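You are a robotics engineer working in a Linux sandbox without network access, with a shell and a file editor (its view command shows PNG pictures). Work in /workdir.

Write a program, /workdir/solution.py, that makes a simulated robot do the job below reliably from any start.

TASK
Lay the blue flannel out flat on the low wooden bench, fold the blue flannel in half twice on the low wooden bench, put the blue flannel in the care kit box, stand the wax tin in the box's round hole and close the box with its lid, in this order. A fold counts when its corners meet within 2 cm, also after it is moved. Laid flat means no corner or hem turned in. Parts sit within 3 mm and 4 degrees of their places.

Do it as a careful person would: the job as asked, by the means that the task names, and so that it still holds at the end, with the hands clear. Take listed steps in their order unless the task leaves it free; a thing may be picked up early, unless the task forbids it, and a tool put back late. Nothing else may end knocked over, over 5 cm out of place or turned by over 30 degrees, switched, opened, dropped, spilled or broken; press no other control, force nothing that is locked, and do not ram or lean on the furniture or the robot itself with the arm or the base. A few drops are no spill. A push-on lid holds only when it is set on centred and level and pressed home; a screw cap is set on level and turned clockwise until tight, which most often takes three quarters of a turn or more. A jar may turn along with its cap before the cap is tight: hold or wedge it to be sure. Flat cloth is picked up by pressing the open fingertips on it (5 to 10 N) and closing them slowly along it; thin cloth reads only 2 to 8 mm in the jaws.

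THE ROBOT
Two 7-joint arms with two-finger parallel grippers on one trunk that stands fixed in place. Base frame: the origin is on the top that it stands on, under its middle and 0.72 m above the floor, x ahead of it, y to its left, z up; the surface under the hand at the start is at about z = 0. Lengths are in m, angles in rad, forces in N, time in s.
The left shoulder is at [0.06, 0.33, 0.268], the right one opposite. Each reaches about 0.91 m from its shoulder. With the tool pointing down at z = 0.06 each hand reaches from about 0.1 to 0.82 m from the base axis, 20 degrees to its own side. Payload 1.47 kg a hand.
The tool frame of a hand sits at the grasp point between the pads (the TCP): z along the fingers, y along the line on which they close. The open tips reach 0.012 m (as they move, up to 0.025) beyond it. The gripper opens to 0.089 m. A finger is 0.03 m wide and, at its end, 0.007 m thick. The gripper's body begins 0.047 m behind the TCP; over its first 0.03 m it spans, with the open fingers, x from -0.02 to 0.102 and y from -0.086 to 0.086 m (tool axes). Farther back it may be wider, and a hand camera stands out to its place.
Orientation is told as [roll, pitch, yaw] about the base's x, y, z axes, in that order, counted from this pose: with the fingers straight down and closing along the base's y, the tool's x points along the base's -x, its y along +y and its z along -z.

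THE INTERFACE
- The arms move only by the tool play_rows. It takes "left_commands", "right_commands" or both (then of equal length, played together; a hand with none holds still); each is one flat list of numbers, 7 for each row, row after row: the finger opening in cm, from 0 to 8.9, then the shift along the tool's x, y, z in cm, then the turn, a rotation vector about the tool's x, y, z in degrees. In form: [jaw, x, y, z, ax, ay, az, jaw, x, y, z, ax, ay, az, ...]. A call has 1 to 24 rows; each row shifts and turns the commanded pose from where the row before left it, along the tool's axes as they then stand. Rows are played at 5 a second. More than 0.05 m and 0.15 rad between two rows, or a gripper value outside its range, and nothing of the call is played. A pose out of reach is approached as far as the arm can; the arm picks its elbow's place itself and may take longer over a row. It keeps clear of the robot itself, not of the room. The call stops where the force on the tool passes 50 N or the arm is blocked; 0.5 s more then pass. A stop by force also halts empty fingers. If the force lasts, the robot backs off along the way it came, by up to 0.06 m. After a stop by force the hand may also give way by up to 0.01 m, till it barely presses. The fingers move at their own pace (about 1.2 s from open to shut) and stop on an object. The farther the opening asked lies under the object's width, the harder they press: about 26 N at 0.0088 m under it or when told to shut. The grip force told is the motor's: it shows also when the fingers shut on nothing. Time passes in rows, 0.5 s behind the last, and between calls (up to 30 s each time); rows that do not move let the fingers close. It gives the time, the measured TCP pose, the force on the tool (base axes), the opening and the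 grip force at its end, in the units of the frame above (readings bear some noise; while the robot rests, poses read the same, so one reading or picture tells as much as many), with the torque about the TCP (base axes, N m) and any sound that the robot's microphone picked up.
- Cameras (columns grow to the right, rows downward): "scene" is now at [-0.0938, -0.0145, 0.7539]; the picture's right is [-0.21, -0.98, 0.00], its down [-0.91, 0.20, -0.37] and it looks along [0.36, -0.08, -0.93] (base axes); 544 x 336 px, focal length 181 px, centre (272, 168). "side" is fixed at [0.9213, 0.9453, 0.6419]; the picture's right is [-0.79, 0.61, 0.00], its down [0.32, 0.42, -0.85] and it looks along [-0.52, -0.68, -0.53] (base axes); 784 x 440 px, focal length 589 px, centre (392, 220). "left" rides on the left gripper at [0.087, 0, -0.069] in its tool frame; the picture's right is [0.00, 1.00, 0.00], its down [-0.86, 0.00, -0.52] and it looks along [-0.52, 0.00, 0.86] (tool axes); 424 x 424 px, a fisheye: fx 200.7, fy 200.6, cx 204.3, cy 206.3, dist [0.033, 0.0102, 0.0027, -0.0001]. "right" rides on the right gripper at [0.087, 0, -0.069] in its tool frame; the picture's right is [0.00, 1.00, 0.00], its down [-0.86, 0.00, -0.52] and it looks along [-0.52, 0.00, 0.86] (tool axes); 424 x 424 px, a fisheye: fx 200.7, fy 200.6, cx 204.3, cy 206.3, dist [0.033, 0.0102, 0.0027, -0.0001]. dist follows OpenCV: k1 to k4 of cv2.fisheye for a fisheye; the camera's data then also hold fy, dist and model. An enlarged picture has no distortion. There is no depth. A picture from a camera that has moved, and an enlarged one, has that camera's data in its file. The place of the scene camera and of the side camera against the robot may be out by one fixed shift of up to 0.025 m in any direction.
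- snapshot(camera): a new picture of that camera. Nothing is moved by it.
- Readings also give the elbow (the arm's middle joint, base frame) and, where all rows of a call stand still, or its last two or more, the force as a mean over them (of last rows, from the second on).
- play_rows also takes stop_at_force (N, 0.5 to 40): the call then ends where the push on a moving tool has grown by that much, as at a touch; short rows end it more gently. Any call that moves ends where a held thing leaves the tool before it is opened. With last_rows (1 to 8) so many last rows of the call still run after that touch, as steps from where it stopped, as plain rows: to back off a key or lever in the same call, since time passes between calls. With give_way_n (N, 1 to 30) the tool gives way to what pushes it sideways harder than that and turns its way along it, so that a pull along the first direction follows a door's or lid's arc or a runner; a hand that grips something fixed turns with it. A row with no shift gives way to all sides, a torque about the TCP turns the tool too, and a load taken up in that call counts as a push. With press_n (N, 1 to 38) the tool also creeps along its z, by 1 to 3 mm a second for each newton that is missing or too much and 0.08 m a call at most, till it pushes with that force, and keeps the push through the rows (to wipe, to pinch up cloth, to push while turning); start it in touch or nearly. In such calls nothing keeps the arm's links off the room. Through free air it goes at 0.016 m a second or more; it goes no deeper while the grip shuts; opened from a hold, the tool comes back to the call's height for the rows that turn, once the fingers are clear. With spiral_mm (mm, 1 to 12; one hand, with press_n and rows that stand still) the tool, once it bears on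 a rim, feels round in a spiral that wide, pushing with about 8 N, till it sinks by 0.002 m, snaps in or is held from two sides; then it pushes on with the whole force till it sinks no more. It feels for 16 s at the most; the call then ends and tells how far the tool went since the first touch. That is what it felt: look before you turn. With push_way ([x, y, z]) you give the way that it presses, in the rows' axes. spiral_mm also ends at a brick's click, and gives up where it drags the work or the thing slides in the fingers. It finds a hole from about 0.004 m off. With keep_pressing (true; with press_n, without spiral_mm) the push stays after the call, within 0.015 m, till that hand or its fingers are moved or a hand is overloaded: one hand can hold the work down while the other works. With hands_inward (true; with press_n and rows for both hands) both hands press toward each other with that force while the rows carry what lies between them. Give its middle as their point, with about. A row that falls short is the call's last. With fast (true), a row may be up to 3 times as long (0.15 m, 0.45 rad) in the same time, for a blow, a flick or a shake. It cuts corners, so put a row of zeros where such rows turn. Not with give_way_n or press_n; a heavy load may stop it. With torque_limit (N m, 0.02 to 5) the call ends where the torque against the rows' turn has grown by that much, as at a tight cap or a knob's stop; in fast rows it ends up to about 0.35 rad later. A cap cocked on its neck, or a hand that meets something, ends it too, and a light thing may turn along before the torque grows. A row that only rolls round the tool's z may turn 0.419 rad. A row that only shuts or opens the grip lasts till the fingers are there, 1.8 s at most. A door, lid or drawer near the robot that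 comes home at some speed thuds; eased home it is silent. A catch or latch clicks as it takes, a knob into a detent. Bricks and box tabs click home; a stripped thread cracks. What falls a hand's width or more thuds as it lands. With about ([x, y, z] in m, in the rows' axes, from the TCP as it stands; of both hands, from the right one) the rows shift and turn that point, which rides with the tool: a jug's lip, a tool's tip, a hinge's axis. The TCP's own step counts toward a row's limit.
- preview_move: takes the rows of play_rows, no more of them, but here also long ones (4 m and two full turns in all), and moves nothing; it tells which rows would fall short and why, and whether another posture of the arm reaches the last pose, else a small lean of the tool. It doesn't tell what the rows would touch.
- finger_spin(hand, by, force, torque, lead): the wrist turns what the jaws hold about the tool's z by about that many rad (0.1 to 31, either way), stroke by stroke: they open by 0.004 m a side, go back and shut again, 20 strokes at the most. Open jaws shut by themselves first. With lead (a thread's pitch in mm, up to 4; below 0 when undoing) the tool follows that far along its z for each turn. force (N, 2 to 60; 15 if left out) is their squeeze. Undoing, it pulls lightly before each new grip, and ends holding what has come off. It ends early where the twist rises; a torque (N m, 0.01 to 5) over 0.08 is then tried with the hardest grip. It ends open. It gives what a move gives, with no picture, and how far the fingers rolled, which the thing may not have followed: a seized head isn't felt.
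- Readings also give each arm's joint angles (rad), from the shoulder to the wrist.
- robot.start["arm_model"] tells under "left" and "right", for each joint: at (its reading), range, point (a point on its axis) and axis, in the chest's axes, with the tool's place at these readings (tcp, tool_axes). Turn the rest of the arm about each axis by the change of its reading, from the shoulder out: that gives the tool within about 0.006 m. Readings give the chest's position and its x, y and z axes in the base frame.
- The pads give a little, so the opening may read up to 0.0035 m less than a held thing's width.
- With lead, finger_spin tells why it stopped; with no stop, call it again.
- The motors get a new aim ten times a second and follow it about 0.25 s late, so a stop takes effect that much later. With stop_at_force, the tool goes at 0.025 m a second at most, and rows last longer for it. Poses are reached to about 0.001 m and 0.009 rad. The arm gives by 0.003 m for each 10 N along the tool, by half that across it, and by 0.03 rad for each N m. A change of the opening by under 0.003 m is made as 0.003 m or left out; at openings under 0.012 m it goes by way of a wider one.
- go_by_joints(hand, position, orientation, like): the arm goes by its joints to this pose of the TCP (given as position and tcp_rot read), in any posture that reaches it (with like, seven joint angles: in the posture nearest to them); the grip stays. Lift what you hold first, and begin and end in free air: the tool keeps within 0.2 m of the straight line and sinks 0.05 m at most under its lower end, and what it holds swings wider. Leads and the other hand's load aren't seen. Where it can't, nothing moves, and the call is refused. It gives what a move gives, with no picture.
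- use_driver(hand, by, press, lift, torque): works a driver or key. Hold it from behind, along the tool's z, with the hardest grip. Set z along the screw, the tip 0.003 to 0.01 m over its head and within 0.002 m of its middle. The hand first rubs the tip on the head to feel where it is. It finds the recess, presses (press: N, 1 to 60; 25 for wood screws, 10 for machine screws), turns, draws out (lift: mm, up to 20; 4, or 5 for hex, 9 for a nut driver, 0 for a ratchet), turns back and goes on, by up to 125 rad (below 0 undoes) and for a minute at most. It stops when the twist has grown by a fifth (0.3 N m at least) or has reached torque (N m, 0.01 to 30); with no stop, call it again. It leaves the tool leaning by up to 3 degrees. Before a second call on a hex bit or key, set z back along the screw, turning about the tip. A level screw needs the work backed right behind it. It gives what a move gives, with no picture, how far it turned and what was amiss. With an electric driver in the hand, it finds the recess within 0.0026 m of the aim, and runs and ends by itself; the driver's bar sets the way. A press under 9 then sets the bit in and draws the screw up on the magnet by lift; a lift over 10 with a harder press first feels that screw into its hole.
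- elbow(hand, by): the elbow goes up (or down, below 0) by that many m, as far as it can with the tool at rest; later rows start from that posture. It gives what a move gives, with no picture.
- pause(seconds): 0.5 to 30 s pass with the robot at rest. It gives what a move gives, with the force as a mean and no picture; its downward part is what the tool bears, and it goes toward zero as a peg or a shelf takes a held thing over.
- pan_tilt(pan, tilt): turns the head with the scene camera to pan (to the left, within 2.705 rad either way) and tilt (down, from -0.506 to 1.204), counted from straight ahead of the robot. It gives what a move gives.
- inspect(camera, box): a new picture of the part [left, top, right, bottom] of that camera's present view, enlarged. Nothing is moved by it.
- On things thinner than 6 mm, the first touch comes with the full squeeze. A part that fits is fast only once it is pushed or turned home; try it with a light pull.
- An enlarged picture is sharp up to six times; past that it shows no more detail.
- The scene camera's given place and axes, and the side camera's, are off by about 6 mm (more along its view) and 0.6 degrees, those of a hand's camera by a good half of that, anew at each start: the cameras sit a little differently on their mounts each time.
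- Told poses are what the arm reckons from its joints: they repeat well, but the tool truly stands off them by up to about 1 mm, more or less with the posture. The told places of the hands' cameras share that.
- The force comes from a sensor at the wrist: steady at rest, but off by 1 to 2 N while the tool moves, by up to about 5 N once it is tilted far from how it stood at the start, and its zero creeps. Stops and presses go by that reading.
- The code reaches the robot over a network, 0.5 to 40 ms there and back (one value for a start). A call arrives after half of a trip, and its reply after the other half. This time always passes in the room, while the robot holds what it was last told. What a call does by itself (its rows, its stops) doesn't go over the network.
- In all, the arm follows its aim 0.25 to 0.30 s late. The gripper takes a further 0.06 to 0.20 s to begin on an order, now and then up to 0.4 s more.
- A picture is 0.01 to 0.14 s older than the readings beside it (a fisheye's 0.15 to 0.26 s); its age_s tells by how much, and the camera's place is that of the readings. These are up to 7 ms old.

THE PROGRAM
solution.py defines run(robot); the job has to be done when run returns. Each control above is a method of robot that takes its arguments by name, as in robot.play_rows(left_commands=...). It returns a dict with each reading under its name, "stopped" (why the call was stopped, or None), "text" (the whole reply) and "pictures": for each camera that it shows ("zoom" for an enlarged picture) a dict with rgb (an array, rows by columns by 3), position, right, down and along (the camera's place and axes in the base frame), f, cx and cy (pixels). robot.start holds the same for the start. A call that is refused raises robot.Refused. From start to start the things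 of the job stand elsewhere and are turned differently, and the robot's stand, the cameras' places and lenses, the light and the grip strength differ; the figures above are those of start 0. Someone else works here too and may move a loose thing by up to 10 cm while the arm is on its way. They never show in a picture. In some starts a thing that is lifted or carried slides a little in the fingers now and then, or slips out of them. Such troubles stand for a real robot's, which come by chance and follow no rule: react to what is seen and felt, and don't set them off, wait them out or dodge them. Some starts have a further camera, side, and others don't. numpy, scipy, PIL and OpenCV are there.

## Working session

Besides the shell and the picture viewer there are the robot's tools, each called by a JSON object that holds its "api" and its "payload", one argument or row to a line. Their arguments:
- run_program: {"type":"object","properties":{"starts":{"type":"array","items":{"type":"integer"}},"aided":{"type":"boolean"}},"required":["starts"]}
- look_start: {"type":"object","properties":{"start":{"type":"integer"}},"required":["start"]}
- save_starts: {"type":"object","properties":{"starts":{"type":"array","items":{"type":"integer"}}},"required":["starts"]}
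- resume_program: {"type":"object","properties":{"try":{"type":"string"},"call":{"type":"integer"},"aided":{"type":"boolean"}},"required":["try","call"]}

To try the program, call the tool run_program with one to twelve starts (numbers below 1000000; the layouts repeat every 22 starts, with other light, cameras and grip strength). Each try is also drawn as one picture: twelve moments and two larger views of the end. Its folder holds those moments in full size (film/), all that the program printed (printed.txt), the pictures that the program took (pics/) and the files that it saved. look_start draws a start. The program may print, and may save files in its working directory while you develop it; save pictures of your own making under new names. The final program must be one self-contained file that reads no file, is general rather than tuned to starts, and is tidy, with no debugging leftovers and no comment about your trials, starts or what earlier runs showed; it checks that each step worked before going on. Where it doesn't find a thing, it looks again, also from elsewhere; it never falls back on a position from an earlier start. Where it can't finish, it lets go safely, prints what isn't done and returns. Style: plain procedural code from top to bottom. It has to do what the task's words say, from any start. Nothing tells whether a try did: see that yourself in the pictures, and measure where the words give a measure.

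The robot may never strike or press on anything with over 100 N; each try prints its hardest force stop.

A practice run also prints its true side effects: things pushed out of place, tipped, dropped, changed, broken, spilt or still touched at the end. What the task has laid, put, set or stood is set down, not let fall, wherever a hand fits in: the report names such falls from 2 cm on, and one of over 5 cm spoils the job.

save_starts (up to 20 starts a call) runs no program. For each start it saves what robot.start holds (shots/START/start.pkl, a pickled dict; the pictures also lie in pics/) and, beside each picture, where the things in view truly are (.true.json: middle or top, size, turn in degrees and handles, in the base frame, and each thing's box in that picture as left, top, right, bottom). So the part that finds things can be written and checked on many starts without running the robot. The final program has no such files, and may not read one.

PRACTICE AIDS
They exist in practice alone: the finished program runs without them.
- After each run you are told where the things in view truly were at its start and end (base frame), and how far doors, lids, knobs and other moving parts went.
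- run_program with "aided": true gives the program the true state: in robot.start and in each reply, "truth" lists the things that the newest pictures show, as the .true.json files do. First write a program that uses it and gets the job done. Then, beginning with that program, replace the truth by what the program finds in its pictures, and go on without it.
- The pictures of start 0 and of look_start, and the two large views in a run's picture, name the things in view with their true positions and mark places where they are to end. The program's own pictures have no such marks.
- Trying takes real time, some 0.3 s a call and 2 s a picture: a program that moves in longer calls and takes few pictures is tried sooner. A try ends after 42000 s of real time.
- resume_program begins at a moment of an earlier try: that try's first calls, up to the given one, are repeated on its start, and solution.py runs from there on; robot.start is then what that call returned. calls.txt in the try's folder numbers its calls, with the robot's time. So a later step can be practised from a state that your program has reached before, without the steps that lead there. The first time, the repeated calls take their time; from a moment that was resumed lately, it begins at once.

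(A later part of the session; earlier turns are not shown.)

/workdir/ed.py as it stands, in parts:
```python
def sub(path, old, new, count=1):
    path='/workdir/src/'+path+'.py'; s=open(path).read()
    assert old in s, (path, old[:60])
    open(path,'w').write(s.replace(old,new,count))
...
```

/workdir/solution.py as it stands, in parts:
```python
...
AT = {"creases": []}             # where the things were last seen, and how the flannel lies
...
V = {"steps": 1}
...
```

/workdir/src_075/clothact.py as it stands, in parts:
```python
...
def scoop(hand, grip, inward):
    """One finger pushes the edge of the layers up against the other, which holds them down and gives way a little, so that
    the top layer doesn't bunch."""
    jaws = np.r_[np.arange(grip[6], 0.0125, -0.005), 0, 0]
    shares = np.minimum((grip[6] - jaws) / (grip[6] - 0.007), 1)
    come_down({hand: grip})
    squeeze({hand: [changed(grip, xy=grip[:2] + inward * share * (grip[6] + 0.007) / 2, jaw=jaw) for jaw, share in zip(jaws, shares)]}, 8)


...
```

```bash
cd /workdir; cat src/clothact.py
```

```text
# ---------------------------------------------------------------- gripping the flannel

def come_down(grips):
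    """From above onto the flannel, ready to stop at anything hard."""
    must(move({hand: changed(grip, z=0.05) for hand, grip in grips.items()}, jaw_step=0.02))
    if move(grips, step=0.01, stop_at_force=12):
        must(move(grips, step=0.005, stop_at_force=12))


def wait_for_grip(hands):
    for _ in range(2):
        if min(ROBOT[hand + "_grasp_force"] for hand in hands) < 15:
            call("pause", seconds=0.6)
    note_bite(hands)


def squeeze(tracks, press):
    """Presses the open fingertips on the cloth and shuts them along it."""
    if play({hand: track[:1] * 2 + track for hand, track in tracks.items()}, press_n=press):
        play({hand: [changed(measured(hand), jaw=min(p[6], width(hand))) for p in track] for hand, track in tracks.items()}, press_n=press)
    wait_for_grip(tracks)


def with_opening(p, jaw):
    """The pose with another opening and the fingertips as high as before: wide open, the fingers reach less far."""
    return np.r_[p[:3] + tool_axes(p)[:, 2] * np.interp(jaw, (0.04, 0.06, 0.075, OPEN), (0, 0.004, 0.008, 0.013)), p[3:6], jaw]


def levelled(grips):
    """Presses the open fingertips on the cloth; returns the grips rolled so that both fingers of each hand bear alike."""
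    come_down({hand: with_opening(grip, grip[6]) for hand, grip in grips.items()})
    free = {hand: np.array(ROBOT[hand + "_torque"]) for hand in grips}
    for _ in range(2):
        play({hand: [with_opening(grip, grip[6])] * 4 for hand, grip in grips.items()}, press_n=7)
        twist = {hand: (ROBOT[hand + "_torque"] - free[hand])[:2] @ heading(grip[3]) for hand, grip in grips.items()}
        log("twist", twist)
        grips = {hand: tipped(grip, -left_of(heading(grip[3])), 0.04 * twist[hand]) for hand, grip in grips.items()}
    return grips


def shutting(grip):
    return [with_opening(grip, jaw) for jaw in (*np.linspace(grip[6], 0.013, 4), 0)]


def gather(grips, press=7):
    """Pushes the flannel up into a ridge between the fingertips."""
    squeeze({hand: shutting(grip) for hand, grip in levelled(grips).items()}, press)


def skim(grips, most):
    """Gathers the top of the flannel alone, with no more push than it takes. A hand that gets too little tries again a
    little farther in, one that gets too much tries clear of the ridge that it has made."""
    for thickest in (most, most, most, 0.012):
        STAT.append("skim")
        gather(grips, 4.5)
        ways = {hand: left_of(heading(grip[3])) for hand, grip in grips.items()}
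        grips = {hand: changed(grip, xy=grip[:2] + ways[hand] * np.copysign(0.023 if width(hand) > most else 0.005, ways[hand] @ (AT["flannel"] - grip[:2])))
                 for hand, grip in grips.items() if not 0.00195 < width(hand) < thickest}
        if not grips:
            return
        let_go(grips, 0.035)
    raise Trouble("the fingers caught nothing")


def scoop(hand, grip, inward):
    """One finger pushes the edge of the layers up against the other, which holds them down and gives way a little, so that
    the top layer doesn't bunch."""
    jaws = np.r_[np.arange(grip[6], 0.0125, -0.005), 0, 0]
    shares = np.minimum((grip[6] - jaws) / (grip[6] - 0.007), 1)
    come_down({hand: grip})
    squeeze({hand: [changed(grip, xy=grip[:2] + inward * share * ((grip[6] - 0.007) / 2 + V.get("give", 0.007)), jaw=jaw) for jaw, share in zip(jaws, shares)]}, 8)


def let_go(hands, opening=0.04, press=3):
    """Opens the fingers while they press, which flattens what they held, and draws the hands up."""
    jaws = [0, 0, 0, *np.linspace(0.0133, opening, round(opening / 0.013))]
    play({hand: [with_opening(measured(hand), jaw) for jaw in jaws] for hand in hands}, press_n=press)
    up = {hand: [changed(measured(hand), z=0.035, jaw=opening), leaned(hand, changed(measured(hand), z=0.1, jaw=opening, toward=(0, 0)))] for hand in hands}
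    if move(up, step=[0.015, 0.04]):
        must(move(up, step=[0.015, 0.04]))


def free_hands():
    """Sets down whatever the hands hold, opens them and raises them, away from the other arm's shoulder."""
    for hand in sorted(HANDS, key=lambda hand: np.linalg.norm(measured(hand)[:2] - SHOULDER[other(hand)])):
        if holds(hand) and not holds(other(hand)):
            move({hand: changed(measured(hand), z=0.007)}, step=0.02, stop_at_force=5)
        if JAW[hand] == 0:
            move({hand: changed(measured(hand), jaw=width(hand) + 0.025)}, rest=2)
        p = measured(hand)
        out = p[:2] - SHOULDER[other(hand)]
        if p[2] < 0.09 or np.linalg.norm(out) < 0.22:
            clear = changed(p, xy=p[:2] + unit(out) * max(0.26 - np.linalg.norm(out), 0), z=max(p[2], 0.12), toward=(0, 0))
            move({hand: leaned(hand, clear)}, step=0.02, stop_at_force=20)


# ---------------------------------------------------------------- laying the flannel flat
# A corner has its point, its two hems, and a side: which of them leads to the corner that the other hand takes.

def carried(p, pivot, to, turn):
    """A pose after the flannel has been turned about the pivot and brought with it to another place."""
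    return np.r_[to + spun(p[:2] - pivot, turn), p[2], p[3] + turn, spun(p[4:6], turn), p[6]]


def carried_corner(corner, to):
    """A gripped corner as it lies when the hand has gone on to another pose."""
    grip, turn = corner["grip"], to[3] - corner["grip"][3]
    return dict(corner, grip=to, point=to[:2] + spun(corner["point"] - grip[:2], turn), hems=spun(corner["hems"], turn))


def with_grip(corner, misses):
    """The corner with a grip across a hem, short of the tip, the outer finger just off the cloth and the inner one clear of
    folds. After a miss it is the other hem, after more the bite is wider."""
    side, wider = corner["side"], 0.01 * min(misses // 2, 2)
    side ^= int(corner["runs"][1 - side] < min(40, corner["runs"][side])) ^ misses % 2
    hem = corner["hems"][side]
    return dict(corner, grip=pose(corner["point"] + 0.021 * hem + (0.015 + wider / 2) * left_of(hem) * (1 - 2 * side), 0.007, angle_of(hem), 0.04 + wider))


def dragged(hand, corner, anchor):
    """The hand's pose when it has dragged a gripped corner away from the anchor."""
    end = drag_end(hand, anchor, corner["grip"][:2])
    return pose(end, 0.02, corner["grip"][3] + wrap(angle_of(anchor - end) - angle_of(corner["hems"].sum(0))), 0)


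def spread_plan(corners, first, held):
    """The paths of both hands till the flannel lies at the work place, or None. The first hand brings its corner to held
    before the other takes its own."""
    trailing = 1 - 2 * corners["right"]["side"]
    centre, along = work_place(trailing)
    back = trailing * left_of(along)
    line = centre - back * (SIDE / 2 - 0.012)
    taken = {**corners, first: carried_corner(corners[first], held)}
    across = unit(taken["left"]["grip"][:2] - taken["right"]["grip"][:2])
    half, paths = (SIDE - sum((corner["grip"][:2] - corner["point"]) @ corner["hems"][corner["side"]] for corner in taken.values())) / 2, {}
    for hand, sign in zip(HANDS, (1, -1)):
        grip, hem = taken[hand]["grip"], taken[hand]["hems"][taken[hand]["side"]]
        yaw = grip[3] + wrap(angle_of(-sign * across) - angle_of(hem)) + wrap(angle_of(along) - angle_of(across))
        taking = [corners[hand]["grip"], held, held] if hand == first else [changed(grip, z=ABSENT), changed(grip, z=0.1), grip]
        paths[hand] = taking + [changed(grip, xy=grip[:2] - 0.008 * sign * across, z=0.12, jaw=0),
                                pose(line + 0.36 * back + (half - 0.024) * sign * along, 0.275, yaw, 0), pose(line + half * sign * along, 0.01, yaw, 0)]
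    paths = best_turns(paths)
    return paths and {"paths": paths, "centre": centre, "along": along, "back": back, "line": line,
                      "halves": half + np.array([-0.029, -0.02, -0.013, -0.008, -0.004, -0.001, 0.002, 0.0045, 0.007])}


def tease(corners):
    """Presses shut fingertips on the very tips of corners and draws them out of the heap, clear of its pleats."""
    paths = {}
    for hand, corner in corners.items():
        out, straighter = -unit(corner["hems"].sum(0)), int(np.argmax(corner["runs"]))
        way = spun(-corner["hems"][straighter], 0.8 - 1.6 * straighter)
        choices = [free_stretch(hand, corner["point"] - 0.005 * out, spun(way, turn), 0.07 - 0.02 * abs(turn), -5, 0.015) for turn in (0, 0.4, -0.4, 0.8, -0.8, 1.2, -1.2)]
        paths[hand] = max(choices, key=lambda path: np.linalg.norm(path[2] - path[1]) if path else -1)
        STAT.append("tease %s%s(%d,%d):%.0f" % (hand[0], corner_name(corner["point"]), *corner["runs"], 1000 * np.linalg.norm(paths[hand][2] - paths[hand][1]) if paths[hand] else -1))
    if len(paths) > 1 and all(paths.values()):
        before, after = (np.linalg.norm((paths["left"][k] - paths["right"][k])[:2]) for k in (1, 2))
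        share = np.clip((0.272 - before) / max(after - before, 0.001), 0.4, 1)
        STAT.append("share%.2f" % share)
        paths = {hand: [*path[:2], path[1] + share * (path[2] - path[1])] for hand, path in paths.items()}
    if not stroke(paths, 5) and len(paths) > 1:
        STAT.append("singly")
        for hand, path in paths.items():
            stroke({hand: path}, 5)


def take_corner(hand, corner, misses):
    """Tells whether the fingers got a sound bite. They don't shut on more than one layer: that would tangle the flannel."""
    grip = leaned(hand, corner["grip"])
    travel({hand: leaned(hand, changed(grip, z=0.1))})
    come_down({hand: grip})
    play({hand: [grip] * 4}, press_n=7)
    STAT.append("(%d,%d)z%.1f" % (*corner["runs"], 1000 * measured(hand)[2]))
    if measured(hand)[2] > 0.0015 + 0.0005 * misses:
        must(move({hand: leaned(hand, changed(grip, z=0.1, toward=(0, 0)))}))
        tease({hand: corner})
        return False
    squeeze({hand: list(np.linspace(changed(grip, z=measured(hand)[2]), changed(grip, z=measured(hand)[2], jaw=0), 5))}, 7)
    if 0.0017 < width(hand) < 0.012:
        return True
    let_go([hand], grip[6])
    return False


def first_corner(view, misses):
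    """Chooses two neighbouring corners. Returns the hand that takes the surer one, the corners, the plan, and whether the
    second has to be looked for again once the first has been pulled."""
    found, outline = corners_around("left", view["outline"])
    lid_gaps = point_gaps(outline, footprint("lid"))
    under_lid = lid_gaps.min() < 0.012
    for doubt, a, b in neighbours(found, outline)[:8]:
        for corners in sorted(({"left": a, "right": b}, {"left": b, "right": a}), key=lambda c: -pair_room(c["left"]["point"], c["right"]["point"])):
            corners = {hand: with_grip(corner, misses) for hand, corner in corners.items()}
            room = {hand: min(finger_room(corner["grip"]) - 0.002, reach_room(hand, corner["grip"][:2], 0.02) + 0.01) for hand, corner in corners.items()}
            first = min(HANDS, key=lambda hand: corners[hand]["doubt"] + 100 * (room[hand] < 0) + 3.5 * (hand == "right")
                        + 8 * (under_lid and np.linalg.norm(corners[hand]["point"] - outline[lid_gaps.argmin()]) < 0.12))
            if room[first] < 0 or corners[first]["doubt"] > 4.5:
                continue
            grip, away = corners[first]["grip"], corners[first]["grip"][:2] - corners[other(first)]["grip"][:2]
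            if not under_lid and room[other(first)] > 0 and doubt < 6.5 and pair_room(corners["left"]["point"], corners["right"]["point"]) > -0.06:
                for pull in np.maximum(np.array([0.14, 0.18, 0.21, 0.24]) - np.linalg.norm(away), 0):
                    held = changed(grip, xy=grip[:2] + unit(away) * pull, z=0.012, jaw=0)
                    plan = finger_room(held) > 0 and spread_plan(corners, first, held)
                    if plan:
                        note_pair(corners, first, held)
                        return first, corners, plan, pull > 0.045
            tail = lid_gaps.argmin() if under_lid else np.linalg.norm(outline - grip[:2], axis=1).argmax()
            held = dragged(first, corners[first], outline[tail])
            moved = carried_corner(corners[first], held)
            hem = unit(moved["hems"].sum(0) + moved["hems"][moved["side"]])
            corners[other(first)] = with_grip({"point": moved["point"] + 0.28 * hem, "hems": np.array([-hem, -hem]), "runs": (0, 0), "side": 1 - moved["side"]}, 0)
            plan = spread_plan(corners, first, held)
            log("pair", doubt, first, corners, held, bool(plan))
            if plan:
                note_pair(corners, first, held)
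                return first, corners, plan, True
    raise Trouble("no corner can be taken")


def second_corner(first, corner, near, misses):
    """Looks with the free hand for the neighbour of the corner that the first hand holds."""
    hand, choices = other(first), []
    for found, side in product(corners_around(hand, rectangle(near, 0, (0.21, 0.21)))[0], (0, 1)):
        chord = corner["point"] - found["point"]
        misfit = max(np.linalg.norm(chord) - 0.305, 0) * 200 + max(0.23 - np.linalg.norm(chord), 0) * 20 + 2.5 * (1 - found["hems"][side] @ unit(chord))
        choices.append((found["doubt"] + misfit + 10 * min(np.linalg.norm(found["point"] - near), 0.1) + (side == corner["side"]), dict(found, side=side)))
    for (doubt, found), more in product(sorted(choices, key=lambda choice: choice[0]), (0, 1)):
        if doubt < 8 and np.linalg.norm(corner["point"] - found["point"]) > 0.12:
            corners = {first: dict(corner, side=1 - found["side"]), hand: with_grip(found, misses + more)}
            plan = finger_room(corners[hand]["grip"]) > 0.002 and reach_room(hand, corners[hand]["grip"][:2], 0.02) > -0.01 and spread_plan(corners, first, corner["grip"])
            log("second", doubt, corners[hand], bool(plan))
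            if plan:
                note_pair(corners, first, corner["grip"])
                return corners, plan
    raise Trouble("no second corner can be taken")


def trail(hand, end):
    """Lays what hangs from one hand out in a line, from above the anchor to the end."""
    must(move({hand: [leaned(hand, changed(end, xy=hanging_anchor(hand), z=0.3)), end]}, step=0.035))
    AT["flannel"] = (hanging_anchor(hand) + end[:2]) / 2


def hanging_anchor(hand):
    return work_place(-1)[0] + np.array([0.04, -0.17] if hand == "left" else [0.0, 0.19])


def pull_taut(plan):
    """Moves the raised hands apart till the hem between them pulls; returns half their distance."""
    tops, along = {hand: path[4] for hand, path in plan["paths"].items()}, plan["along"]
    middle, pulls = (tops["left"][:2] + tops["right"][:2]) / 2, []
    for half in plan["halves"]:
        must(move({hand: leaned(hand, changed(tops[hand], xy=middle + sign * along * half)) for hand, sign in zip(HANDS, (1, -1))}))
        pulls.append((np.array(ROBOT["right_wrist_force"]) - ROBOT["left_wrist_force"])[:2] @ along / 2)
< truncated lines 256-466 >
...losing[:2] @ way)
        away = changed(p, xy=p[:2] + ahead * way, z=p[2] + rise, jaw=opening)
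        paths[hand] = [p, away, leaned(hand, changed(away, z=0.1, toward=(0, 0)))]
    must(move({hand: path[0] for hand, path in paths.items()}, rest=2))
    must(move({hand: path[1:] for hand, path in paths.items()}, step=[0.008, 0.03]))


def middle_grips(view):
    """Grips at both ends of the flannel's middle line. The hem that trailed is wavy, so it looks a little farther out than it is."""
    corners = corners_of(view)
    mids = (corners + np.roll(corners, -1, 0)) / 2 + 0.0007 * AT["hem"]
    k = max(range(4), key=lambda k: pair_room(mids[k], mids[k - 2]))
    along, grips = unit(mids[k] - mids[k - 2]), {}
    for hand, mid, sign in zip(HANDS, (mids[k], mids[k - 2]), (1, -1)):
        choices = [pose(mid - sign * inset * along, 0.007, angle_of(along), 0.045) for inset in (0.012, 0.02, 0.028, 0.036)]
        grips[hand] = max(choices, key=lambda grip: min(finger_room(grip), 0.006))
    return grips


def first_fold_plan(view):
    """The hands' paths for the first fold, the middle of its place, the way from there to its crease, and how far it turns."""
    grips, paths = middle_grips(view), {}
    for middle, way, turn in landing_places(grips):
        pivot, crease = (grips["left"][:2] + grips["right"][:2]) / 2, middle + CREASE_AHEAD * way
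        share = next((share for share in (1, 0.8, 0.6, 0.4, 0.2) if all(
            within_reach(hand, tipped(carried(grip, pivot, crease + 0.035 * way, turn), way, share * LANDING[-1][2])) for hand, grip in grips.items())), 0)
        for hand, grip in grips.items():
            down = [tipped(changed(carried(grip, pivot, crease - behind * way, turn), z=z, jaw=0), way, share * tip) for behind, z, tip in LANDING]
            top = changed(grip, z=down[0][2], jaw=0)
            paths[hand] = np.array([grip, top, carried(top, pivot, (pivot + crease - LANDING[0][0] * way) / 2, turn / 2)] + down)
        best = best_turns(paths)
        if best:
            log("fold paths", "share", share, "gap", way_gap(best["left"], best["right"]))
            return best, middle, way, turn
    raise Trouble("the hands have no room to fold")


def wanted_skew(view):
    """The layer that the first fold puts underneath has the longer way round the second. With this skew it reaches a little
    beyond the other at the end that is folded over."""
    way, turn = first_fold_plan(view)[2:]
    return 0.005 * (-1) ** (corners_of(view) @ spun(way + toward_box(way), -turn)).argmax()


def fold_first(view):
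    """Takes the flannel on its middle line, lifts it till both halves hang, and lays them down together with the hands tipped
    forward. The half that faces along the way comes to lie underneath."""
    paths, middle, way, _ = first_fold_plan(view)
    travel({hand: changed(path[0], z=0.1) for hand, path in paths.items()})
    gather({hand: path[0] for hand, path in paths.items()})
    note_gather({hand: path[0] for hand, path in paths.items()})
    if not all(0.0015 < width(hand) < 0.006 and measured(hand)[2] < 0.0032 for hand in HANDS):
        let_go(HANDS, paths["left"][0, 6], 7)
        raise Trouble("the fingers got a poor bite")
    for hand, path in paths.items():
        inward = unit(paths[other(hand)][0, :2] - path[0, :2])
        path[:, :2] += spun(inward * ((measured(hand) - path[0])[:2] @ inward - 0.0005), path[:, 3] - path[0, 3])
    AT["flannel"], AT["creases"] = middle, [way]
    must(move({hand: path[1:4] for hand, path in paths.items()}, step=0.025, rest=2))
    note_bite(paths)
    must(move({hand: path[4:] for hand, path in paths.items()}, step=0.02))
    leave_crease(HANDS, way, 0.036, 0.0075, 0.036)


def edge_toward(view, out):
    """The middle of the side of the flannel that faces about this way, on its very edge, and the side's normal."""
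    corners = corners_of(view)
    sides = np.roll(corners, -1, 0) - corners
    k = cross(out, sides / side_lengths(corners)[:, None]).argmax()
    mid, out = corners[k] + sides[k] / 2, -left_of(unit(sides[k]))
    d = view["outline"] - mid
    near = (np.abs(cross(out, d)) < 0.02) & (np.abs(d @ out) < 0.04)
    return mid + out * np.median(d[near] @ out), out


def wrench(hand):
    return np.r_[ROBOT[hand + "_wrist_force"], ROBOT[hand + "_torque"]]


def scoop_ends(grips, out):
    """One finger of each hand holds both layers down while the other, lower by their thickness and on the bare bench, pushes
    their edges up against it. The hands are rolled first to share the push out: loose hems curl under too heavy a finger."""
    def closed_to(grip, jaw):
        return changed(grip, xy=grip[:2] - out * (grip[6] - max(jaw, 0.005)) / 2, jaw=jaw, toward=min(0.0033 / (jaw + 0.007), 0.14) * out)

    starts, tracks = {hand: closed_to(grip, grip[6]) for hand, grip in grips.items()}, {}
    come_down(starts)
    free = {hand: wrench(hand) for hand in grips}
    note_load("free", grips, out)
    play({hand: [changed(start, z=0.003)] * 5 for hand, start in starts.items()}, press_n=12)
    note_load("pressed", grips, out)
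    for hand, grip in grips.items():
        load, share = wrench(hand) - free[hand], V.get("share", 0.68) if hand == hem_hand(out) else 0.5
        twist = load[3:5] @ left_of(out) + TIP * load[:2] @ out - (share - 0.5) * (grip[6] + 0.007) * load[2]
        pressed = tipped(measured(hand), out, 0.04 * twist)
        tracks[hand] = [pressed + closed_to(grip, jaw) - starts[hand] for jaw in (*np.arange(grip[6], 0.0125, -0.004), 0, 0)]
    squeeze(tracks, 12)


def hem_hand(out):
    """Which hand takes the hems of the doubled flannel at its end that faces out; the other takes the crease."""
    return HANDS[int(left_of(out) @ AT["creases"][0] > 0)]


def put_down(places, forward):
    """Opens the fingers, from which the ends unroll forward. Then one finger of each hand pins the cloth behind that place while
    the other wipes its end flat."""
    move({hand: changed(p, xy=p[:2] + 0.004 * forward, jaw=0.024) for hand, p in places.items()}, rest=3)
    must(move({hand: changed(measured(hand), z=0.045, jaw=0.024) for hand in places}, step=0.01))
    note_flap("released", {}, 0)
    starts = {hand: changed(p, xy=p[:2] - 0.007 * forward, z=0.012, jaw=0.013, toward=(0, 0)) for hand, p in places.items()}
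    jaws = (*[0.013] * 4, *np.linspace(0.013, 0.053, 7), 0.053)
    come_down(starts)
    play({hand: [with_opening(changed(p, xy=p[:2] + forward * (jaw - p[6]) / 2), jaw) for jaw in jaws] for hand, p in starts.items()}, press_n=6)
    up = {hand: [changed(measured(hand), z=0.04), changed(measured(hand), z=0.1)] for hand in starts}
    if move(up, step=[0.012, 0.03]):
        must(move(up, step=[0.012, 0.03]))


def fold_second(view):
    """Takes the end of the doubled flannel at its two corners and lays it on the other end. What is in the fingers unrolls
    forward when they open, so they stop short. The hand at the hems has to hold both layers, and no more than twice."""
    corners, out = corners_of(view), toward_box(AT["creases"][0])
    near, far = (sorted(corners[k], key=lambda corner: -corner @ left_of(out)) for k in np.argsort(corners @ out).reshape(2, 2))
    out, bite, paths = unit(sum(far) - sum(near)), 0.044, {}
    hem = hem_hand(out)
    for hand, sign, start, end in zip(HANDS, (1, -1), far, near):
        side = sign * left_of(out)
        edge, goal = start - 0.007 * side, end - 0.007 * side - V.get("aside", 0.004) * AT["creases"][0] + (bite + 0.004) * out
        held = edge - (bite - 0.002) * out
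        paths[hand] = [pose(edge + (0.006 - bite) / 2 * out, 0.008, angle_of(-side), bite + 0.006, 0.06 * out)] + [
            pose(held + share * (goal - held), z, angle_of(-side), 0, 0.03 * side)
            for share, z in ((0, 0.025), (0.3, 0.095), (0.63, 0.1), (0.83, 0.058), (0.925, 0.032), (1, 0.016))]
    log("over", paths, way_gap(paths["left"], paths["right"]))
    paths = best_turns(paths)
    if paths is None:
        raise Trouble("the hands have no room to fold")
    note_origin(near[hem == "right"], far[hem == "right"], out, hem)
    travel({hand: changed(path[0], z=0.1) for hand, path in paths.items()})
    scoop_ends({hand: path[0] for hand, path in paths.items()}, out)
    move({hand: path[1] for hand, path in paths.items()}, step=0.01, rest=4)
    note_flap("lifted", {hand: path[0] for hand, path in paths.items()}, 0.1)
    if not (0.0025 < width(hem) < 0.0072 and width(other(hem)) > 0.0012):
        places = {hand: changed(path[1], z=0.008) for hand, path in paths.items()}
        move(places, step=0.01)
        put_down(places, out)
        note_flap("back", {hem: paths[hem][0]}, 0.1)
        return
    AT["flannel"], AT["creases"] = (sum(near) / 2 + view["centre"]) / 2, [AT["creases"][0], out]
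    must(move({hand: path[2:4] for hand, path in paths.items()}, step=0.02))
    note_bite(paths)
    must(move({hand: path[4:] for hand, path in paths.items()}, step=0.015))
    note_flap("down", {}, 0)
    put_down({hand: path[-1] for hand, path in paths.items()}, -out)
    note_flap("left", {hem: np.r_[AT["flannel"], 0.01]}, 0.12)


def into_box(view):
    """Takes the folded flannel by its last crease, a little toward the first, and draws it low over the box's near wall onto
    the felt."""
    locate("box")
    (crease, out), (felt, forward) = edge_toward(view, AT["creases"][1]), way_into_box()
    left, turn = 0.02 * np.sign(left_of(out) @ AT["creases"][0]), wrap(angle_of(forward) - angle_of(out))
    grip = pose(crease + left * left_of(out) - 0.011 * out, 0.01, angle_of(out) + np.pi / 2, 0.042, 0.07 * out)
    path = best_turn("left", [grip, changed(grip, xy=grip[:2] - 0.016 * out, z=0.04, jaw=0, toward=(0, 0))] + [
        leaned("left", pose(felt + left * left_of(forward) + ahead * forward, z, grip[3] + turn, 0))
        for ahead, z in ((-0.17, 0.035), (-0.135, 0.07), (-0.07, 0.07), (0.01, 0.05), (0.055, 0.016))])
    travel({"left": changed(path[0], z=0.1)})
    scoop("left", path[0], -out)
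    note_side("scooped")
    must(move({"left": path[1]}, step=0.015, rest=2))
    note_side("lifted")
    if not holds("left"):
        raise Trouble("the fingers caught nothing")
    AT["flannel"], AT["creases"] = felt, [spun(known, turn) for known in AT["creases"]]
    must(move({"left": path[2:]}, step=0.02))
    leave_crease(["left"], forward, 0.02, 0.025, 0.026)


def press_end(view):
    """Presses the end of the flap, which stands up a little, down on the layers under it."""
    (across, along), felt = AT["creases"], way_into_box()[0]
    corner = corners_of(view)[(corners_of(view) @ (across + along)).argmin()] - felt
    spot = felt + max(corner @ across + 0.012, -0.07) * across + max(corner @ along + 0.012, -0.065) * along
    spot = best_turn("left", leaned("left", pose(spot, 0.02, angle_of(across), 0)))
    travel({"left": changed(spot, z=0.08)})
    come_down({"left": spot})
    play({"left": [spot] * 6}, press_n=6)
    move({"left": changed(spot, z=0.1)}, step=0.015)
    note_side("pressed")


def felt_outline():
    return rectangle(way_into_box()[0], AT["box"][2], (0.2, 0.2))


def lies_in_box(view):
    return inside(felt_outline(), view["outline"]) > -0.003


def recover():
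    """After a mishap: frees the hands and looks where the things now are."""
    free_hands()
    find_things(sweep(0))


def lay_flat():
    """Looks at the flannel and does the next thing that it needs, till it lies flat and square. Returns that view of it."""
    spreads = teased = misses = failures = pulls = 0
    stroked, grain, AT["hem"] = [], np.zeros(2), None
    while ROBOT["clock"] < PATIENCE:
        try:
            view = see_flannel(0.39)
            cloth_stat(folds_shown(view), view)
            if view["area"] > 0.7 * SIDE**2:
                AT["creases"] = []
            grain = grain * bool(stroked) + skew(view) * diagonal_turn(view) * (pulls == 0)
            if stroked and folds_shown(view, 0.001 * len(stroked)) == 0:
                excess = skew(view) - wanted_skew(view) + 0.003 * np.sign(grain @ diagonal_turn(view))
                if abs(excess) < 0.0035 + 0.001 * pulls or pulls == 3:
                    return view
                pulls += 1
                square_up(view, excess)
            elif AT["hem"] is not None and view["area"] > (0.8, 0.95, 0.968, 0.968, np.inf)[len(stroked)] * SIDE**2 and squarely(view) and failures < 2:
                smooth(view, stroked)
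            elif AT["creases"] or failures > 1 or misses + teased > 4 or spreads > 3 or point_gaps(view["outline"], footprint("box")).min() < -0.02:
                spreads = teased = misses = failures = pulls = 0
                stroked = []
                if not peel(view):
                    STAT.append("drag out")
                    drag_out(view)
            else:
                stroked, pulls = [], 0
                outcome, failures = spread(view, misses, teased), 0
                spreads, misses, teased = (spreads + 1, 0, 0) if outcome == "spread" else (spreads, misses + (outcome == "missed"), teased + 1)
        except MISHAPS as trouble:
            note_trouble(trouble)
            failures += 1
            recover()
    raise GivenUp("the flannel would not lie as it should")


def advance(step, view, before, after):
    """Does a step and returns the view of its result. It is repeated only while the flannel still lies as it did."""
    for _ in range(4):
        try:
            step(view)
        except MISHAPS as trouble:
            note_trouble(trouble)
            recover()
        view = see_flannel(0.33 if after == 1 else 0.26)
        stage = folds_shown(view)
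        if stage == 2 and lies_in_box(view):
            stage = BOXED
        cloth_stat(stage, view)
        if after > 1 and len(AT["creases"]) == 2: stack_stat(view)
        if stage == after:
            return view
        if stage != before:
            break
    raise Undone("the flannel doesn't lie neatly")


def persist(step, *arguments):
    """Repeats a step till it finds its work done."""
    reason = "it doesn't sit in its place"
    for _ in range(10):
        try:
            if step(*arguments):
                return
        except MISHAPS as trouble:
            note_trouble(trouble)
            reason = str(trouble)
            free_hands()
    raise GivenUp(reason)


def pack_flannel():
    """Lays the flannel flat, folds it twice and puts it in the box. Where a step leaves it untidy, it starts again."""
    while True:
        try:
            view = lay_flat()
            view = advance(fold_first, view, 0, 1)
            view = advance(fold_second, view, 1, 2)
            view = advance(into_box, view, 2, BOXED)
            persist(locate, "box")
            if lies_in_box(view):
                break
        except (Undone, *MISHAPS) as trouble:
            note_trouble(trouble)
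            free_hands()
    try:
        press_end(view)
    except MISHAPS as trouble:
        note_trouble(trouble)
        free_hands()
```

```bash
cd /workdir; cat > /tmp/e.py <<'EOF'
from ed import *
sub("clothact", 'inward * share * ((grip[6] - 0.007) / 2 + V.get("give", 0.007))', 'inward * share * (grip[6] + 0.007) / 2')
sub("clothact", 'V.get("share", 0.68) if', '0.74 if')
sub("clothact", 'V.get("aside", 0.004) * AT["creases"][0] + (bite + 0.004) * out', '0.002 * AT["creases"][0] + (bite + 0.007) * out')
EOF
PYTHONPATH=. python3 /tmp/e.py; grep -n "eye" src/rigidact.py src/rigid.py | head -30; python3 build.py final 520 && timeout 500 python3 mock.py 1 | tail -15; python3 build.py tidy 520; grep -n 'V\.\|V\[' solution.py; wc solution.py; python3 -m pyflakes solution.py
```

```text
src/rigidact.py:121:    lid, share = fit_lid([pic, near], AT["lid"], np.eye(6))
src/rigidact.py:150:        held, share = fit_lid([pic], np.r_[hand[:2], hand[3], hand[2] - 0.005, 0, 0], np.vstack([np.r_[heading(hand[3]), 0, 0, 0, 0], np.eye(6)[2:5]]),
src/rigid.py:163:    thing's axes, for a camera's eye in those axes; the rows of free are the changes allowed. Returns the place and the share of the edges in view that agree."""
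src/rigid.py:166:        local, normals, eyes, ways, in_view = [], [], [], [], 0
src/rigid.py:168:            origin, eye = placed(place, [0, 0, 0]), frame(pic)[0]
src/rigid.py:169:            axes = placed(place, np.eye(3)) - origin
src/rigid.py:170:            points, outward = edges(axes @ (eye - origin))
src/rigid.py:174:            eyes, ways = eyes + [eye] * use.sum(), ways + list(rays(pic, pixels[use])[1])
src/rigid.py:180:            axes = placed(trial, np.eye(3)) - placed(trial, [0, 0, 0])
src/rigid.py:181:            gap, way = (np.array(eyes) - placed(trial, local)) @ axes.T, np.array(ways) @ axes.T
src/rigid.py:193:def hollow(edges, eye, depth):
src/rigid.py:194:    """The edges of a hollow where its floor meets the walls that the eye sees, and along the top of the others."""
src/rigid.py:196:    points[:, 2] -= depth * (((eye - points) * normals).sum(1) < 0)
src/rigid.py:200:def box_edges(eye):
src/rigid.py:203:    inner = hollow(inner, eye, RIM - np.where(inner[0][:, 1] > 0.068, INSERT, FLOOR))
src/rigid.py:204:    outer = hollow((outer[0], -outer[1]), eye, RIM)
src/rigid.py:209:    return fit_edges(pics, place, box_edges, YELLOW, np.eye(6)[:3], (0.016, 0.007, 0.003))
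src/rigid.py:212:def fit_lid(pics, place, free=np.eye(6)[:3], reaches=(0.016, 0.007, 0.002)):
src/rigid.py:213:    return fit_edges(pics, place, lambda eye: rectangle_edges(BOX), MAPLE, free, reaches)
 115s s0 a1.01 D17/16 [296 296 296 296] o0.99 z10: diag 31 in45 pull12.6 
 129s s0 a1.02 D17/17 [296 296 296 296] o0.99 z10: l4.0/r4.0 sym147,147,-149,-149 l4.0/r4.0 
 154s s1 a0.51 [0 0] o0.99 z10: hem l axis16 far-297 l(z1.3 Fz0.0 Fo0.0 inner0.50) r(z1.3 Fz0.0 Fo0.0 inner0.50) l4.0/r4.0 
    lifted w4.0/4.0 top10 0(-296 -0 z0) 1(-0 -0 z0) 2(-0 -0 z0) 3(-296 -0 z0) l4.0/r4.0 
    down w4.0/4.0 top10 0(-296 -0 z0) 1(-0 -0 z0) 2(-0 -0 z0) 3(-296 -0 z0) 
    released w24.0/24.0 top10 0(-296 -0 z0) 1(-0 -0 z0) 2(-0 -0 z0) 3(-296 -0 z0) 
    left w53.0/53.0 top10 0(-296 -0 z0) 1(-0 -0 z0) 2(-0 -0 z0) 3(-296 -0 z0) 
 183s s2 a0.26 [148 148 150 150] o0.99 z10: L150 0(-74 75 z0) 1(74 75 z0) 2(74 -75 z0) 3(-74 -75 z0) l4.0 
    scooped w4.0 top10 0(-74 75 z0) 1(74 75 z0) 2(74 -75 z0) 3(-74 -75 z0) 
    lifted w4.0 top10 0(-74 75 z0) 1(74 75 z0) 2(74 -75 z0) 3(-74 -75 z0) 
 205s s3 a0.24 [150 150 150 150] o0.99 z10: L145 0(-75 75 z0) 1(75 75 z0) 2(75 -75 z0) 3(-75 -75 z0) 
    pressed w4.0 top10 0(-75 75 z0) 1(75 75 z0) 2(75 -75 z0) 3(-75 -75 z0) @215
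 l51.0 held x0.4 z-13.0 s1.16/1.49 touch-0.0 top18.0 tin off1.4 0(-75 75 z0) 1(75 75 z0) 2(75 -75 z0) 3(-75 -75 z0) @247
 lid z10.4 t0.1 l20.0 held x-0.1 z0.1 a0.0 s1.00 touch0.0 lid z48.3 t0.1 top48.0 pressed48.0 @286
  2036  13392 103226 solution.py
python3.13: No module named pyflakes
```

{"api": "run_program", "payload": {
  "starts": [264,265,266,267,268,269,270,271,272,273,274,275]
}}

```text
start 264: the program ran to its end; ended at 403 s after 247 calls; force stops 0; side effects: none; picture: runs/080_start264/film.png
truly, at the start (base frame, m): blue flannel middle [0.418, 0.038, 0.019], its own corners [[0.378, -0.034, 0.003], [0.475, 0.015, 0.002], [0.465, 0.14, 0.003], [0.331, 0.003, 0.003]], 28% lying open; low wooden bench top [0.297, 0.099, 0.0], turned 45.0 degrees; care kit box inside top [0.711, 0.159, 0.005], turned 45.0 degrees; red wax tin middle [0.146, -0.088, 0.016], turned 47.0 degrees; maple box lid middle [0.263, -0.256, 0.018], turned 51.0 degrees; care kit box middle [0.686, 0.184, 0.022], turned 45.0 degrees
truly, at the end (base frame, m): blue flannel middle [0.708, 0.162, 0.01], its own corners [[0.608, 0.154, 0.006], [0.62, 0.166, 0.021], [0.61, 0.153, 0.02], [0.607, 0.154, 0.008]], 26% lying open; low wooden bench top [0.297, 0.099, 0.0], turned 45.0 degrees; care kit box inside top [0.712, 0.163, 0.005], turned 46.0 degrees; red wax tin middle [0.616, 0.258, 0.021], turned 34.0 degrees; maple box lid middle [0.688, 0.188, 0.056], turned 46.0 degrees
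Done: the flannel and the tin are in the box and the lid is on.

start 265: the program ran to its end; ended at 527 s after 302 calls; force stops 0; side effects: none; picture: runs/080_start265/film.png
truly, at the start (base frame, m): blue flannel middle [0.445, 0.057, 0.017], its own corners [[0.433, -0.042, 0.017], [0.512, 0.041, 0.001], [0.443, 0.183, 0.001], [0.349, 0.013, 0.002]], 29% lying open; low wooden bench top [0.297, 0.17, 0.0], turned 45.0 degrees; care kit box inside top [0.711, 0.23, 0.005], turned 45.0 degrees; red wax tin middle [0.124, -0.018, 0.016], turned 48.0 degrees; maple box lid middle [0.24, -0.173, 0.018], turned -57.0 degrees; care kit box middle [0.686, 0.254, 0.022], turned 45.0 degrees
truly, at the end (base frame, m): blue flannel middle [0.518, 0.016, 0.002], its own corners [[0.487, 0.221, 0.001], [0.317, -0.02, 0.001], [0.543, -0.175, -0.023], [0.697, 0.064, 0.001]], 95% lying open; low wooden bench top [0.297, 0.17, 0.0], turned 45.0 degrees; care kit box inside top [0.711, 0.23, 0.005], turned 45.0 degrees; red wax tin middle [0.124, -0.018, 0.016], turned 48.0 degrees; maple box lid middle [0.24, -0.188, 0.018], turned -59.0 degrees; care kit box middle [0.686, 0.254, 0.022], turned 45.0 degrees
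Not done: folding the flannel and putting it in the box, standing the tin in its hole, closing the box (the flannel would not lie as it should).

start 266: the program ran to its end; ended at 493 s after 327 calls; force stops 0; side effects: none; picture: runs/080_start266/film.png
truly, at the start (base frame, m): blue flannel middle [0.432, 0.044, 0.019], its own corners [[0.438, -0.043, 0.002], [0.503, 0.033, 0.002], [0.438, 0.136, 0.011], [0.353, -0.022, 0.003]], 28% lying open; low wooden bench top [0.297, 0.17, 0.0], turned 45.0 degrees; care kit box inside top [0.711, 0.23, 0.005], turned 45.0 degrees; red wax tin middle [0.129, -0.004, 0.016], turned 31.0 degrees; maple box lid middle [0.242, -0.192, 0.018], turned -38.0 degrees; care kit box middle [0.686, 0.255, 0.022], turned 45.0 degrees
truly, at the end (base frame, m): blue flannel middle [0.714, 0.229, 0.01], its own corners [[0.621, 0.235, 0.018], [0.615, 0.223, 0.022], [0.618, 0.215, 0.015], [0.617, 0.215, 0.011]], 26% lying open; low wooden bench top [0.297, 0.17, 0.0], turned 45.0 degrees; care kit box inside top [0.711, 0.229, 0.005], turned 45.0 degrees; red wax tin middle [0.616, 0.325, 0.021], turned -11.0 degrees; maple box lid middle [0.687, 0.254, 0.056], turned 45.0 degrees; care kit box middle [0.686, 0.254, 0.022], turned 45.0 degrees
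Done: the flannel and the tin are in the box and the lid is on.

start 267: the program ran to its end; ended at 464 s after 310 calls; force stops 0; side effects: none; picture: runs/080_start267/film.png
truly, at the start (base frame, m): blue flannel middle [0.4, 0.07, 0.018], its own corners [[0.364, 0.0, 0.001], [0.463, 0.044, 0.002], [0.458, 0.157, 0.008], [0.289, 0.061, 0.003]], 29% lying open; low wooden bench top [0.297, 0.17, 0.0], turned 45.0 degrees; care kit box inside top [0.711, 0.23, 0.005], turned 45.0 degrees; red wax tin middle [0.145, -0.007, 0.016], turned 48.0 degrees; maple box lid middle [0.271, -0.169, 0.018], turned 124.0 degrees
truly, at the end (base frame, m): blue flannel middle [0.709, 0.217, 0.009], its own corners [[0.609, 0.198, 0.006], [0.626, 0.215, 0.022], [0.612, 0.197, 0.018], [0.61, 0.197, 0.013]], 26% lying open; low wooden bench top [0.297, 0.17, 0.0], turned 45.0 degrees; care kit box inside top [0.71, 0.229, 0.005], turned 45.0 degrees; red wax tin middle [0.615, 0.325, 0.021], turned 1.0 degrees; maple box lid middle [0.685, 0.253, 0.056], turned -135.0 degrees; care kit box middle [0.685, 0.254, 0.022], turned 45.0 degrees
Done: the flannel and the tin are in the box and the lid is on.

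start 268: the program ran to its end; ended at 357 s after 221 calls; force stops 0; side effects: none; picture: runs/080_start268/film.png
truly, at the start (base frame, m): blue flannel middle [0.422, 0.048, 0.018], its own corners [[0.391, -0.03, 0.001], [0.489, 0.018, 0.002], [0.463, 0.152, 0.001], [0.304, 0.021, 0.003]], 30% lying open; low wooden bench top [0.297, 0.17, 0.0], turned 45.0 degrees; care kit box inside top [0.711, 0.23, 0.005], turned 45.0 degrees; red wax tin middle [0.112, -0.02, 0.016], turned 52.0 degrees; maple box lid middle [0.215, -0.185, 0.018], turned 138.0 degrees; care kit box middle [0.686, 0.255, 0.022], turned 45.0 degrees
truly, at the end (base frame, m): blue flannel middle [0.713, 0.231, 0.009], its own corners [[0.615, 0.224, 0.006], [0.619, 0.228, 0.016], [0.613, 0.223, 0.018], [0.614, 0.224, 0.008]], 26% lying open; low wooden bench top [0.297, 0.17, 0.0], turned 45.0 degrees; care kit box inside top [0.712, 0.232, 0.005], turned 45.0 degrees; red wax tin middle [0.618, 0.327, 0.021], turned 28.0 degrees; maple box lid middle [0.687, 0.256, 0.056], turned -135.0 degrees; care kit box middle [0.687, 0.256, 0.022], turned 45.0 degrees
Done: the flannel and the tin are in the box and the lid is on.

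start 269: the program ran to its end; ended at 589 s after 376 calls; force stops 0; side effects: none; picture: runs/080_start269/film.png
truly, at the start (base frame, m): blue flannel middle [0.444, -0.025, 0.018], its own corners [[0.41, -0.104, 0.007], [0.509, -0.055, 0.002], [0.454, 0.104, 0.001], [0.348, -0.061, 0.003]], 28% lying open; low wooden bench top [0.262, 0.134, 0.0], turned 45.0 degrees; care kit box inside top [0.675, 0.194, 0.005], turned 45.0 degrees; red wax tin middle [0.093, -0.043, 0.016], turned 56.0 degrees; maple box lid middle [0.226, -0.195, 0.018], turned -42.0 degrees; care kit box middle [0.651, 0.219, 0.022], turned 45.0 degrees
truly, at the end (base frame, m): blue flannel middle [0.682, 0.194, 0.01], its own corners [[0.583, 0.18, 0.006], [0.593, 0.194, 0.022], [0.586, 0.179, 0.023], [0.587, 0.181, 0.018]], 25% lying open; low wooden bench top [0.262, 0.134, 0.0], turned 45.0 degrees; care kit box inside top [0.676, 0.194, 0.005], turned 45.0 degrees; red wax tin middle [0.58, 0.29, 0.021], turned 36.0 degrees; maple box lid middle [0.652, 0.218, 0.056], turned 45.0 degrees; care kit box middle [0.651, 0.219, 0.022], turned 45.0 degrees
Done: the flannel and the tin are in the box and the lid is on.

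start 270: the program ran to its end; ended at 600 s after 429 calls; force stops 0; side effects: none; picture: runs/080_start270/film.png
truly, at the start (base frame, m): blue flannel middle [0.403, 0.004, 0.016], its own corners [[0.372, -0.074, 0.001], [0.463, -0.011, 0.002], [0.434, 0.118, 0.001], [0.284, -0.06, 0.001]], 35% lying open; low wooden bench top [0.332, 0.134, 0.0], turned 45.0 degrees; care kit box inside top [0.746, 0.194, 0.005], turned 45.0 degrees; red wax tin middle [0.157, -0.056, 0.016], turned 47.0 degrees; maple box lid middle [0.31, -0.206, 0.019], turned 157.0 degrees; care kit box middle [0.721, 0.219, 0.022], turned 45.0 degrees
truly, at the end (base frame, m): blue flannel middle [0.409, 0.247, 0.01], its own corners [[0.304, 0.251, 0.015], [0.541, 0.113, 0.001], [0.42, 0.341, 0.01], [0.303, 0.255, 0.014]], 34% lying open; low wooden bench top [0.332, 0.134, 0.0], turned 45.0 degrees; care kit box inside top [0.753, 0.202, 0.005], turned 45.0 degrees; red wax tin middle [0.157, -0.056, 0.016], turned 47.0 degrees; maple box lid middle [0.331, -0.204, 0.018], turned 149.0 degrees
Not done: folding the flannel and putting it in the box, standing the tin in its hole, closing the box (the flannel would not lie as it should).

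start 271: the program ran to its end; ended at 426 s after 266 calls; force stops 0; side effects: none; picture: runs/080_start271/film.png
truly, at the start (base frame, m): blue flannel middle [0.428, 0.034, 0.019], its own corners [[0.406, -0.042, 0.001], [0.485, 0.033, 0.002], [0.453, 0.134, 0.003], [0.337, -0.018, 0.003]], 28% lying open; low wooden bench top [0.297, 0.17, 0.0], turned 45.0 degrees; care kit box inside top [0.711, 0.23, 0.005], turned 45.0 degrees; red wax tin middle [0.124, -0.022, 0.016], turned 55.0 degrees; maple box lid middle [0.24, -0.205, 0.018], turned 54.0 degrees; care kit box middle [0.686, 0.254, 0.022], turned 45.0 degrees
truly, at the end (base frame, m): blue flannel middle [0.71, 0.229, 0.009], its own corners [[0.611, 0.227, 0.006], [0.617, 0.231, 0.021], [0.612, 0.227, 0.019], [0.611, 0.225, 0.008]], 26% lying open; low wooden bench top [0.297, 0.17, 0.0], turned 45.0 degrees; care kit box inside top [0.705, 0.226, 0.005], turned 45.0 degrees; red wax tin middle [0.61, 0.323, 0.021], turned 22.0 degrees; maple box lid middle [0.679, 0.251, 0.056], turned 45.0 degrees; care kit box middle [0.68, 0.251, 0.022], turned 45.0 degrees
Done: the flannel and the tin are in the box and the lid is on.

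start 272: the program ran to its end; ended at 1726 s after 1179 calls; force stops 0; side effects: none; picture: runs/080_start272/film.png
truly, at the start (base frame, m): blue flannel middle [0.428, 0.118, 0.017], its own corners [[0.395, 0.039, 0.005], [0.496, 0.082, 0.002], [0.485, 0.217, 0.001], [0.314, 0.088, 0.004]], 33% lying open; low wooden bench top [0.297, 0.17, 0.0], turned 45.0 degrees; care kit box inside top [0.711, 0.23, 0.005], turned 45.0 degrees; red wax tin middle [0.125, -0.038, 0.016], turned 53.0 degrees; maple box lid middle [0.244, -0.195, 0.018], turned -40.0 degrees; care kit box middle [0.686, 0.254, 0.022], turned 45.0 degrees
truly, at the end (base frame, m): blue flannel middle [0.711, 0.222, 0.009], its own corners [[0.613, 0.203, 0.006], [0.625, 0.222, 0.023], [0.614, 0.205, 0.022], [0.613, 0.203, 0.008]], 27% lying open; low wooden bench top [0.297, 0.17, 0.0], turned 45.0 degrees; care kit box inside top [0.711, 0.23, 0.005], turned 45.0 degrees; red wax tin middle [0.621, 0.328, 0.031], turned 38.0 degrees; maple box lid middle [0.244, -0.195, 0.018], turned -40.0 degrees; care kit box middle [0.686, 0.255, 0.022], turned 45.0 degrees
Not done: standing the tin in its hole, closing the box (could not measure the tin).

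start 273: the program ran to its end; ended at 432 s after 269 calls; force stops 0; side effects: none; picture: runs/080_start273/film.png
truly, at the start (base frame, m): blue flannel middle [0.452, 0.018, 0.017], its own corners [[0.446, -0.073, 0.01], [0.518, 0.008, 0.001], [0.46, 0.121, 0.001], [0.353, -0.056, 0.002]], 30% lying open; low wooden bench top [0.297, 0.17, 0.0], turned 45.0 degrees; care kit box inside top [0.711, 0.23, 0.005], turned 45.0 degrees; red wax tin middle [0.13, -0.007, 0.016], turned 59.0 degrees; maple box lid middle [0.264, -0.189, 0.018], turned -18.0 degrees; care kit box middle [0.686, 0.254, 0.022], turned 45.0 degrees; order board middle [0.325, 0.141, -0.14], turned 45.0 degrees
truly, at the end (base frame, m): blue flannel middle [0.715, 0.231, 0.009], its own corners [[0.616, 0.228, 0.006], [0.627, 0.236, 0.02], [0.615, 0.226, 0.014], [0.616, 0.227, 0.008]], 27% lying open; low wooden bench top [0.297, 0.17, 0.0], turned 45.0 degrees; care kit box inside top [0.714, 0.224, 0.005], turned 45.0 degrees; red wax tin middle [0.619, 0.32, 0.021], turned 25.0 degrees; maple box lid middle [0.689, 0.247, 0.056], turned 45.0 degrees; care kit box middle [0.689, 0.249, 0.022], turned 45.0 degrees
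Done: the flannel and the tin are in the box and the lid is on.

start 274: the program ran to its end; ended at 524 s after 332 calls; force stops 0; side effects: none; picture: runs/080_start274/film.png
truly, at the start (base frame, m): blue flannel middle [0.425, 0.058, 0.017], its own corners [[0.41, -0.025, 0.001], [0.492, 0.045, 0.002], [0.458, 0.158, 0.017], [0.316, -0.005, 0.004]], 32% lying open; low wooden bench top [0.297, 0.099, 0.0], turned 45.0 degrees; care kit box inside top [0.711, 0.159, 0.005], turned 45.0 degrees; red wax tin middle [0.132, -0.084, 0.016], turned 35.0 degrees; maple box lid middle [0.3, -0.265, 0.018], turned 140.0 degrees; care kit box middle [0.686, 0.184, 0.022], turned 45.0 degrees
truly, at the end (base frame, m): blue flannel middle [0.717, 0.154, 0.009], its own corners [[0.621, 0.145, 0.006], [0.622, 0.153, 0.019], [0.615, 0.142, 0.016], [0.619, 0.144, 0.008]], 26% lying open; low wooden bench top [0.297, 0.099, 0.0], turned 45.0 degrees; care kit box inside top [0.712, 0.153, 0.005], turned 46.0 degrees; red wax tin middle [0.616, 0.247, 0.021], turned 31.0 degrees; maple box lid middle [0.687, 0.176, 0.056], turned -134.0 degrees
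Done: the flannel and the tin are in the box and the lid is on.

start 275: the program ran to its end; ended at 424 s after 278 calls; force stops 0; side effects: none; picture: runs/080_start275/film.png
truly, at the start (base frame, m): blue flannel middle [0.455, 0.08, 0.018], its own corners [[0.439, -0.001, 0.006], [0.512, 0.077, 0.001], [0.465, 0.193, 0.001], [0.364, 0.019, 0.004]], 30% lying open; low wooden bench top [0.297, 0.17, 0.0], turned 45.0 degrees; care kit box inside top [0.711, 0.23, 0.005], turned 45.0 degrees; red wax tin middle [0.124, -0.026, 0.016], turned 47.0 degrees; maple box lid middle [0.26, -0.179, 0.018], turned 114.0 degrees; care kit box middle [0.686, 0.254, 0.022], turned 45.0 degrees
truly, at the end (base frame, m): blue flannel middle [0.711, 0.23, 0.009], its own corners [[0.613, 0.221, 0.006], [0.618, 0.23, 0.014], [0.61, 0.219, 0.02], [0.612, 0.219, 0.008]], 26% lying open; low wooden bench top [0.297, 0.17, 0.0], turned 45.0 degrees; care kit box inside top [0.71, 0.23, 0.005], turned 45.0 degrees; red wax tin middle [0.613, 0.326, 0.021], turned 35.0 degrees; maple box lid middle [0.686, 0.255, 0.056], turned 45.0 degrees; care kit box middle [0.685, 0.255, 0.022], turned 45.0 degrees
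Done: the flannel and the tin are in the box and the lid is on.
```

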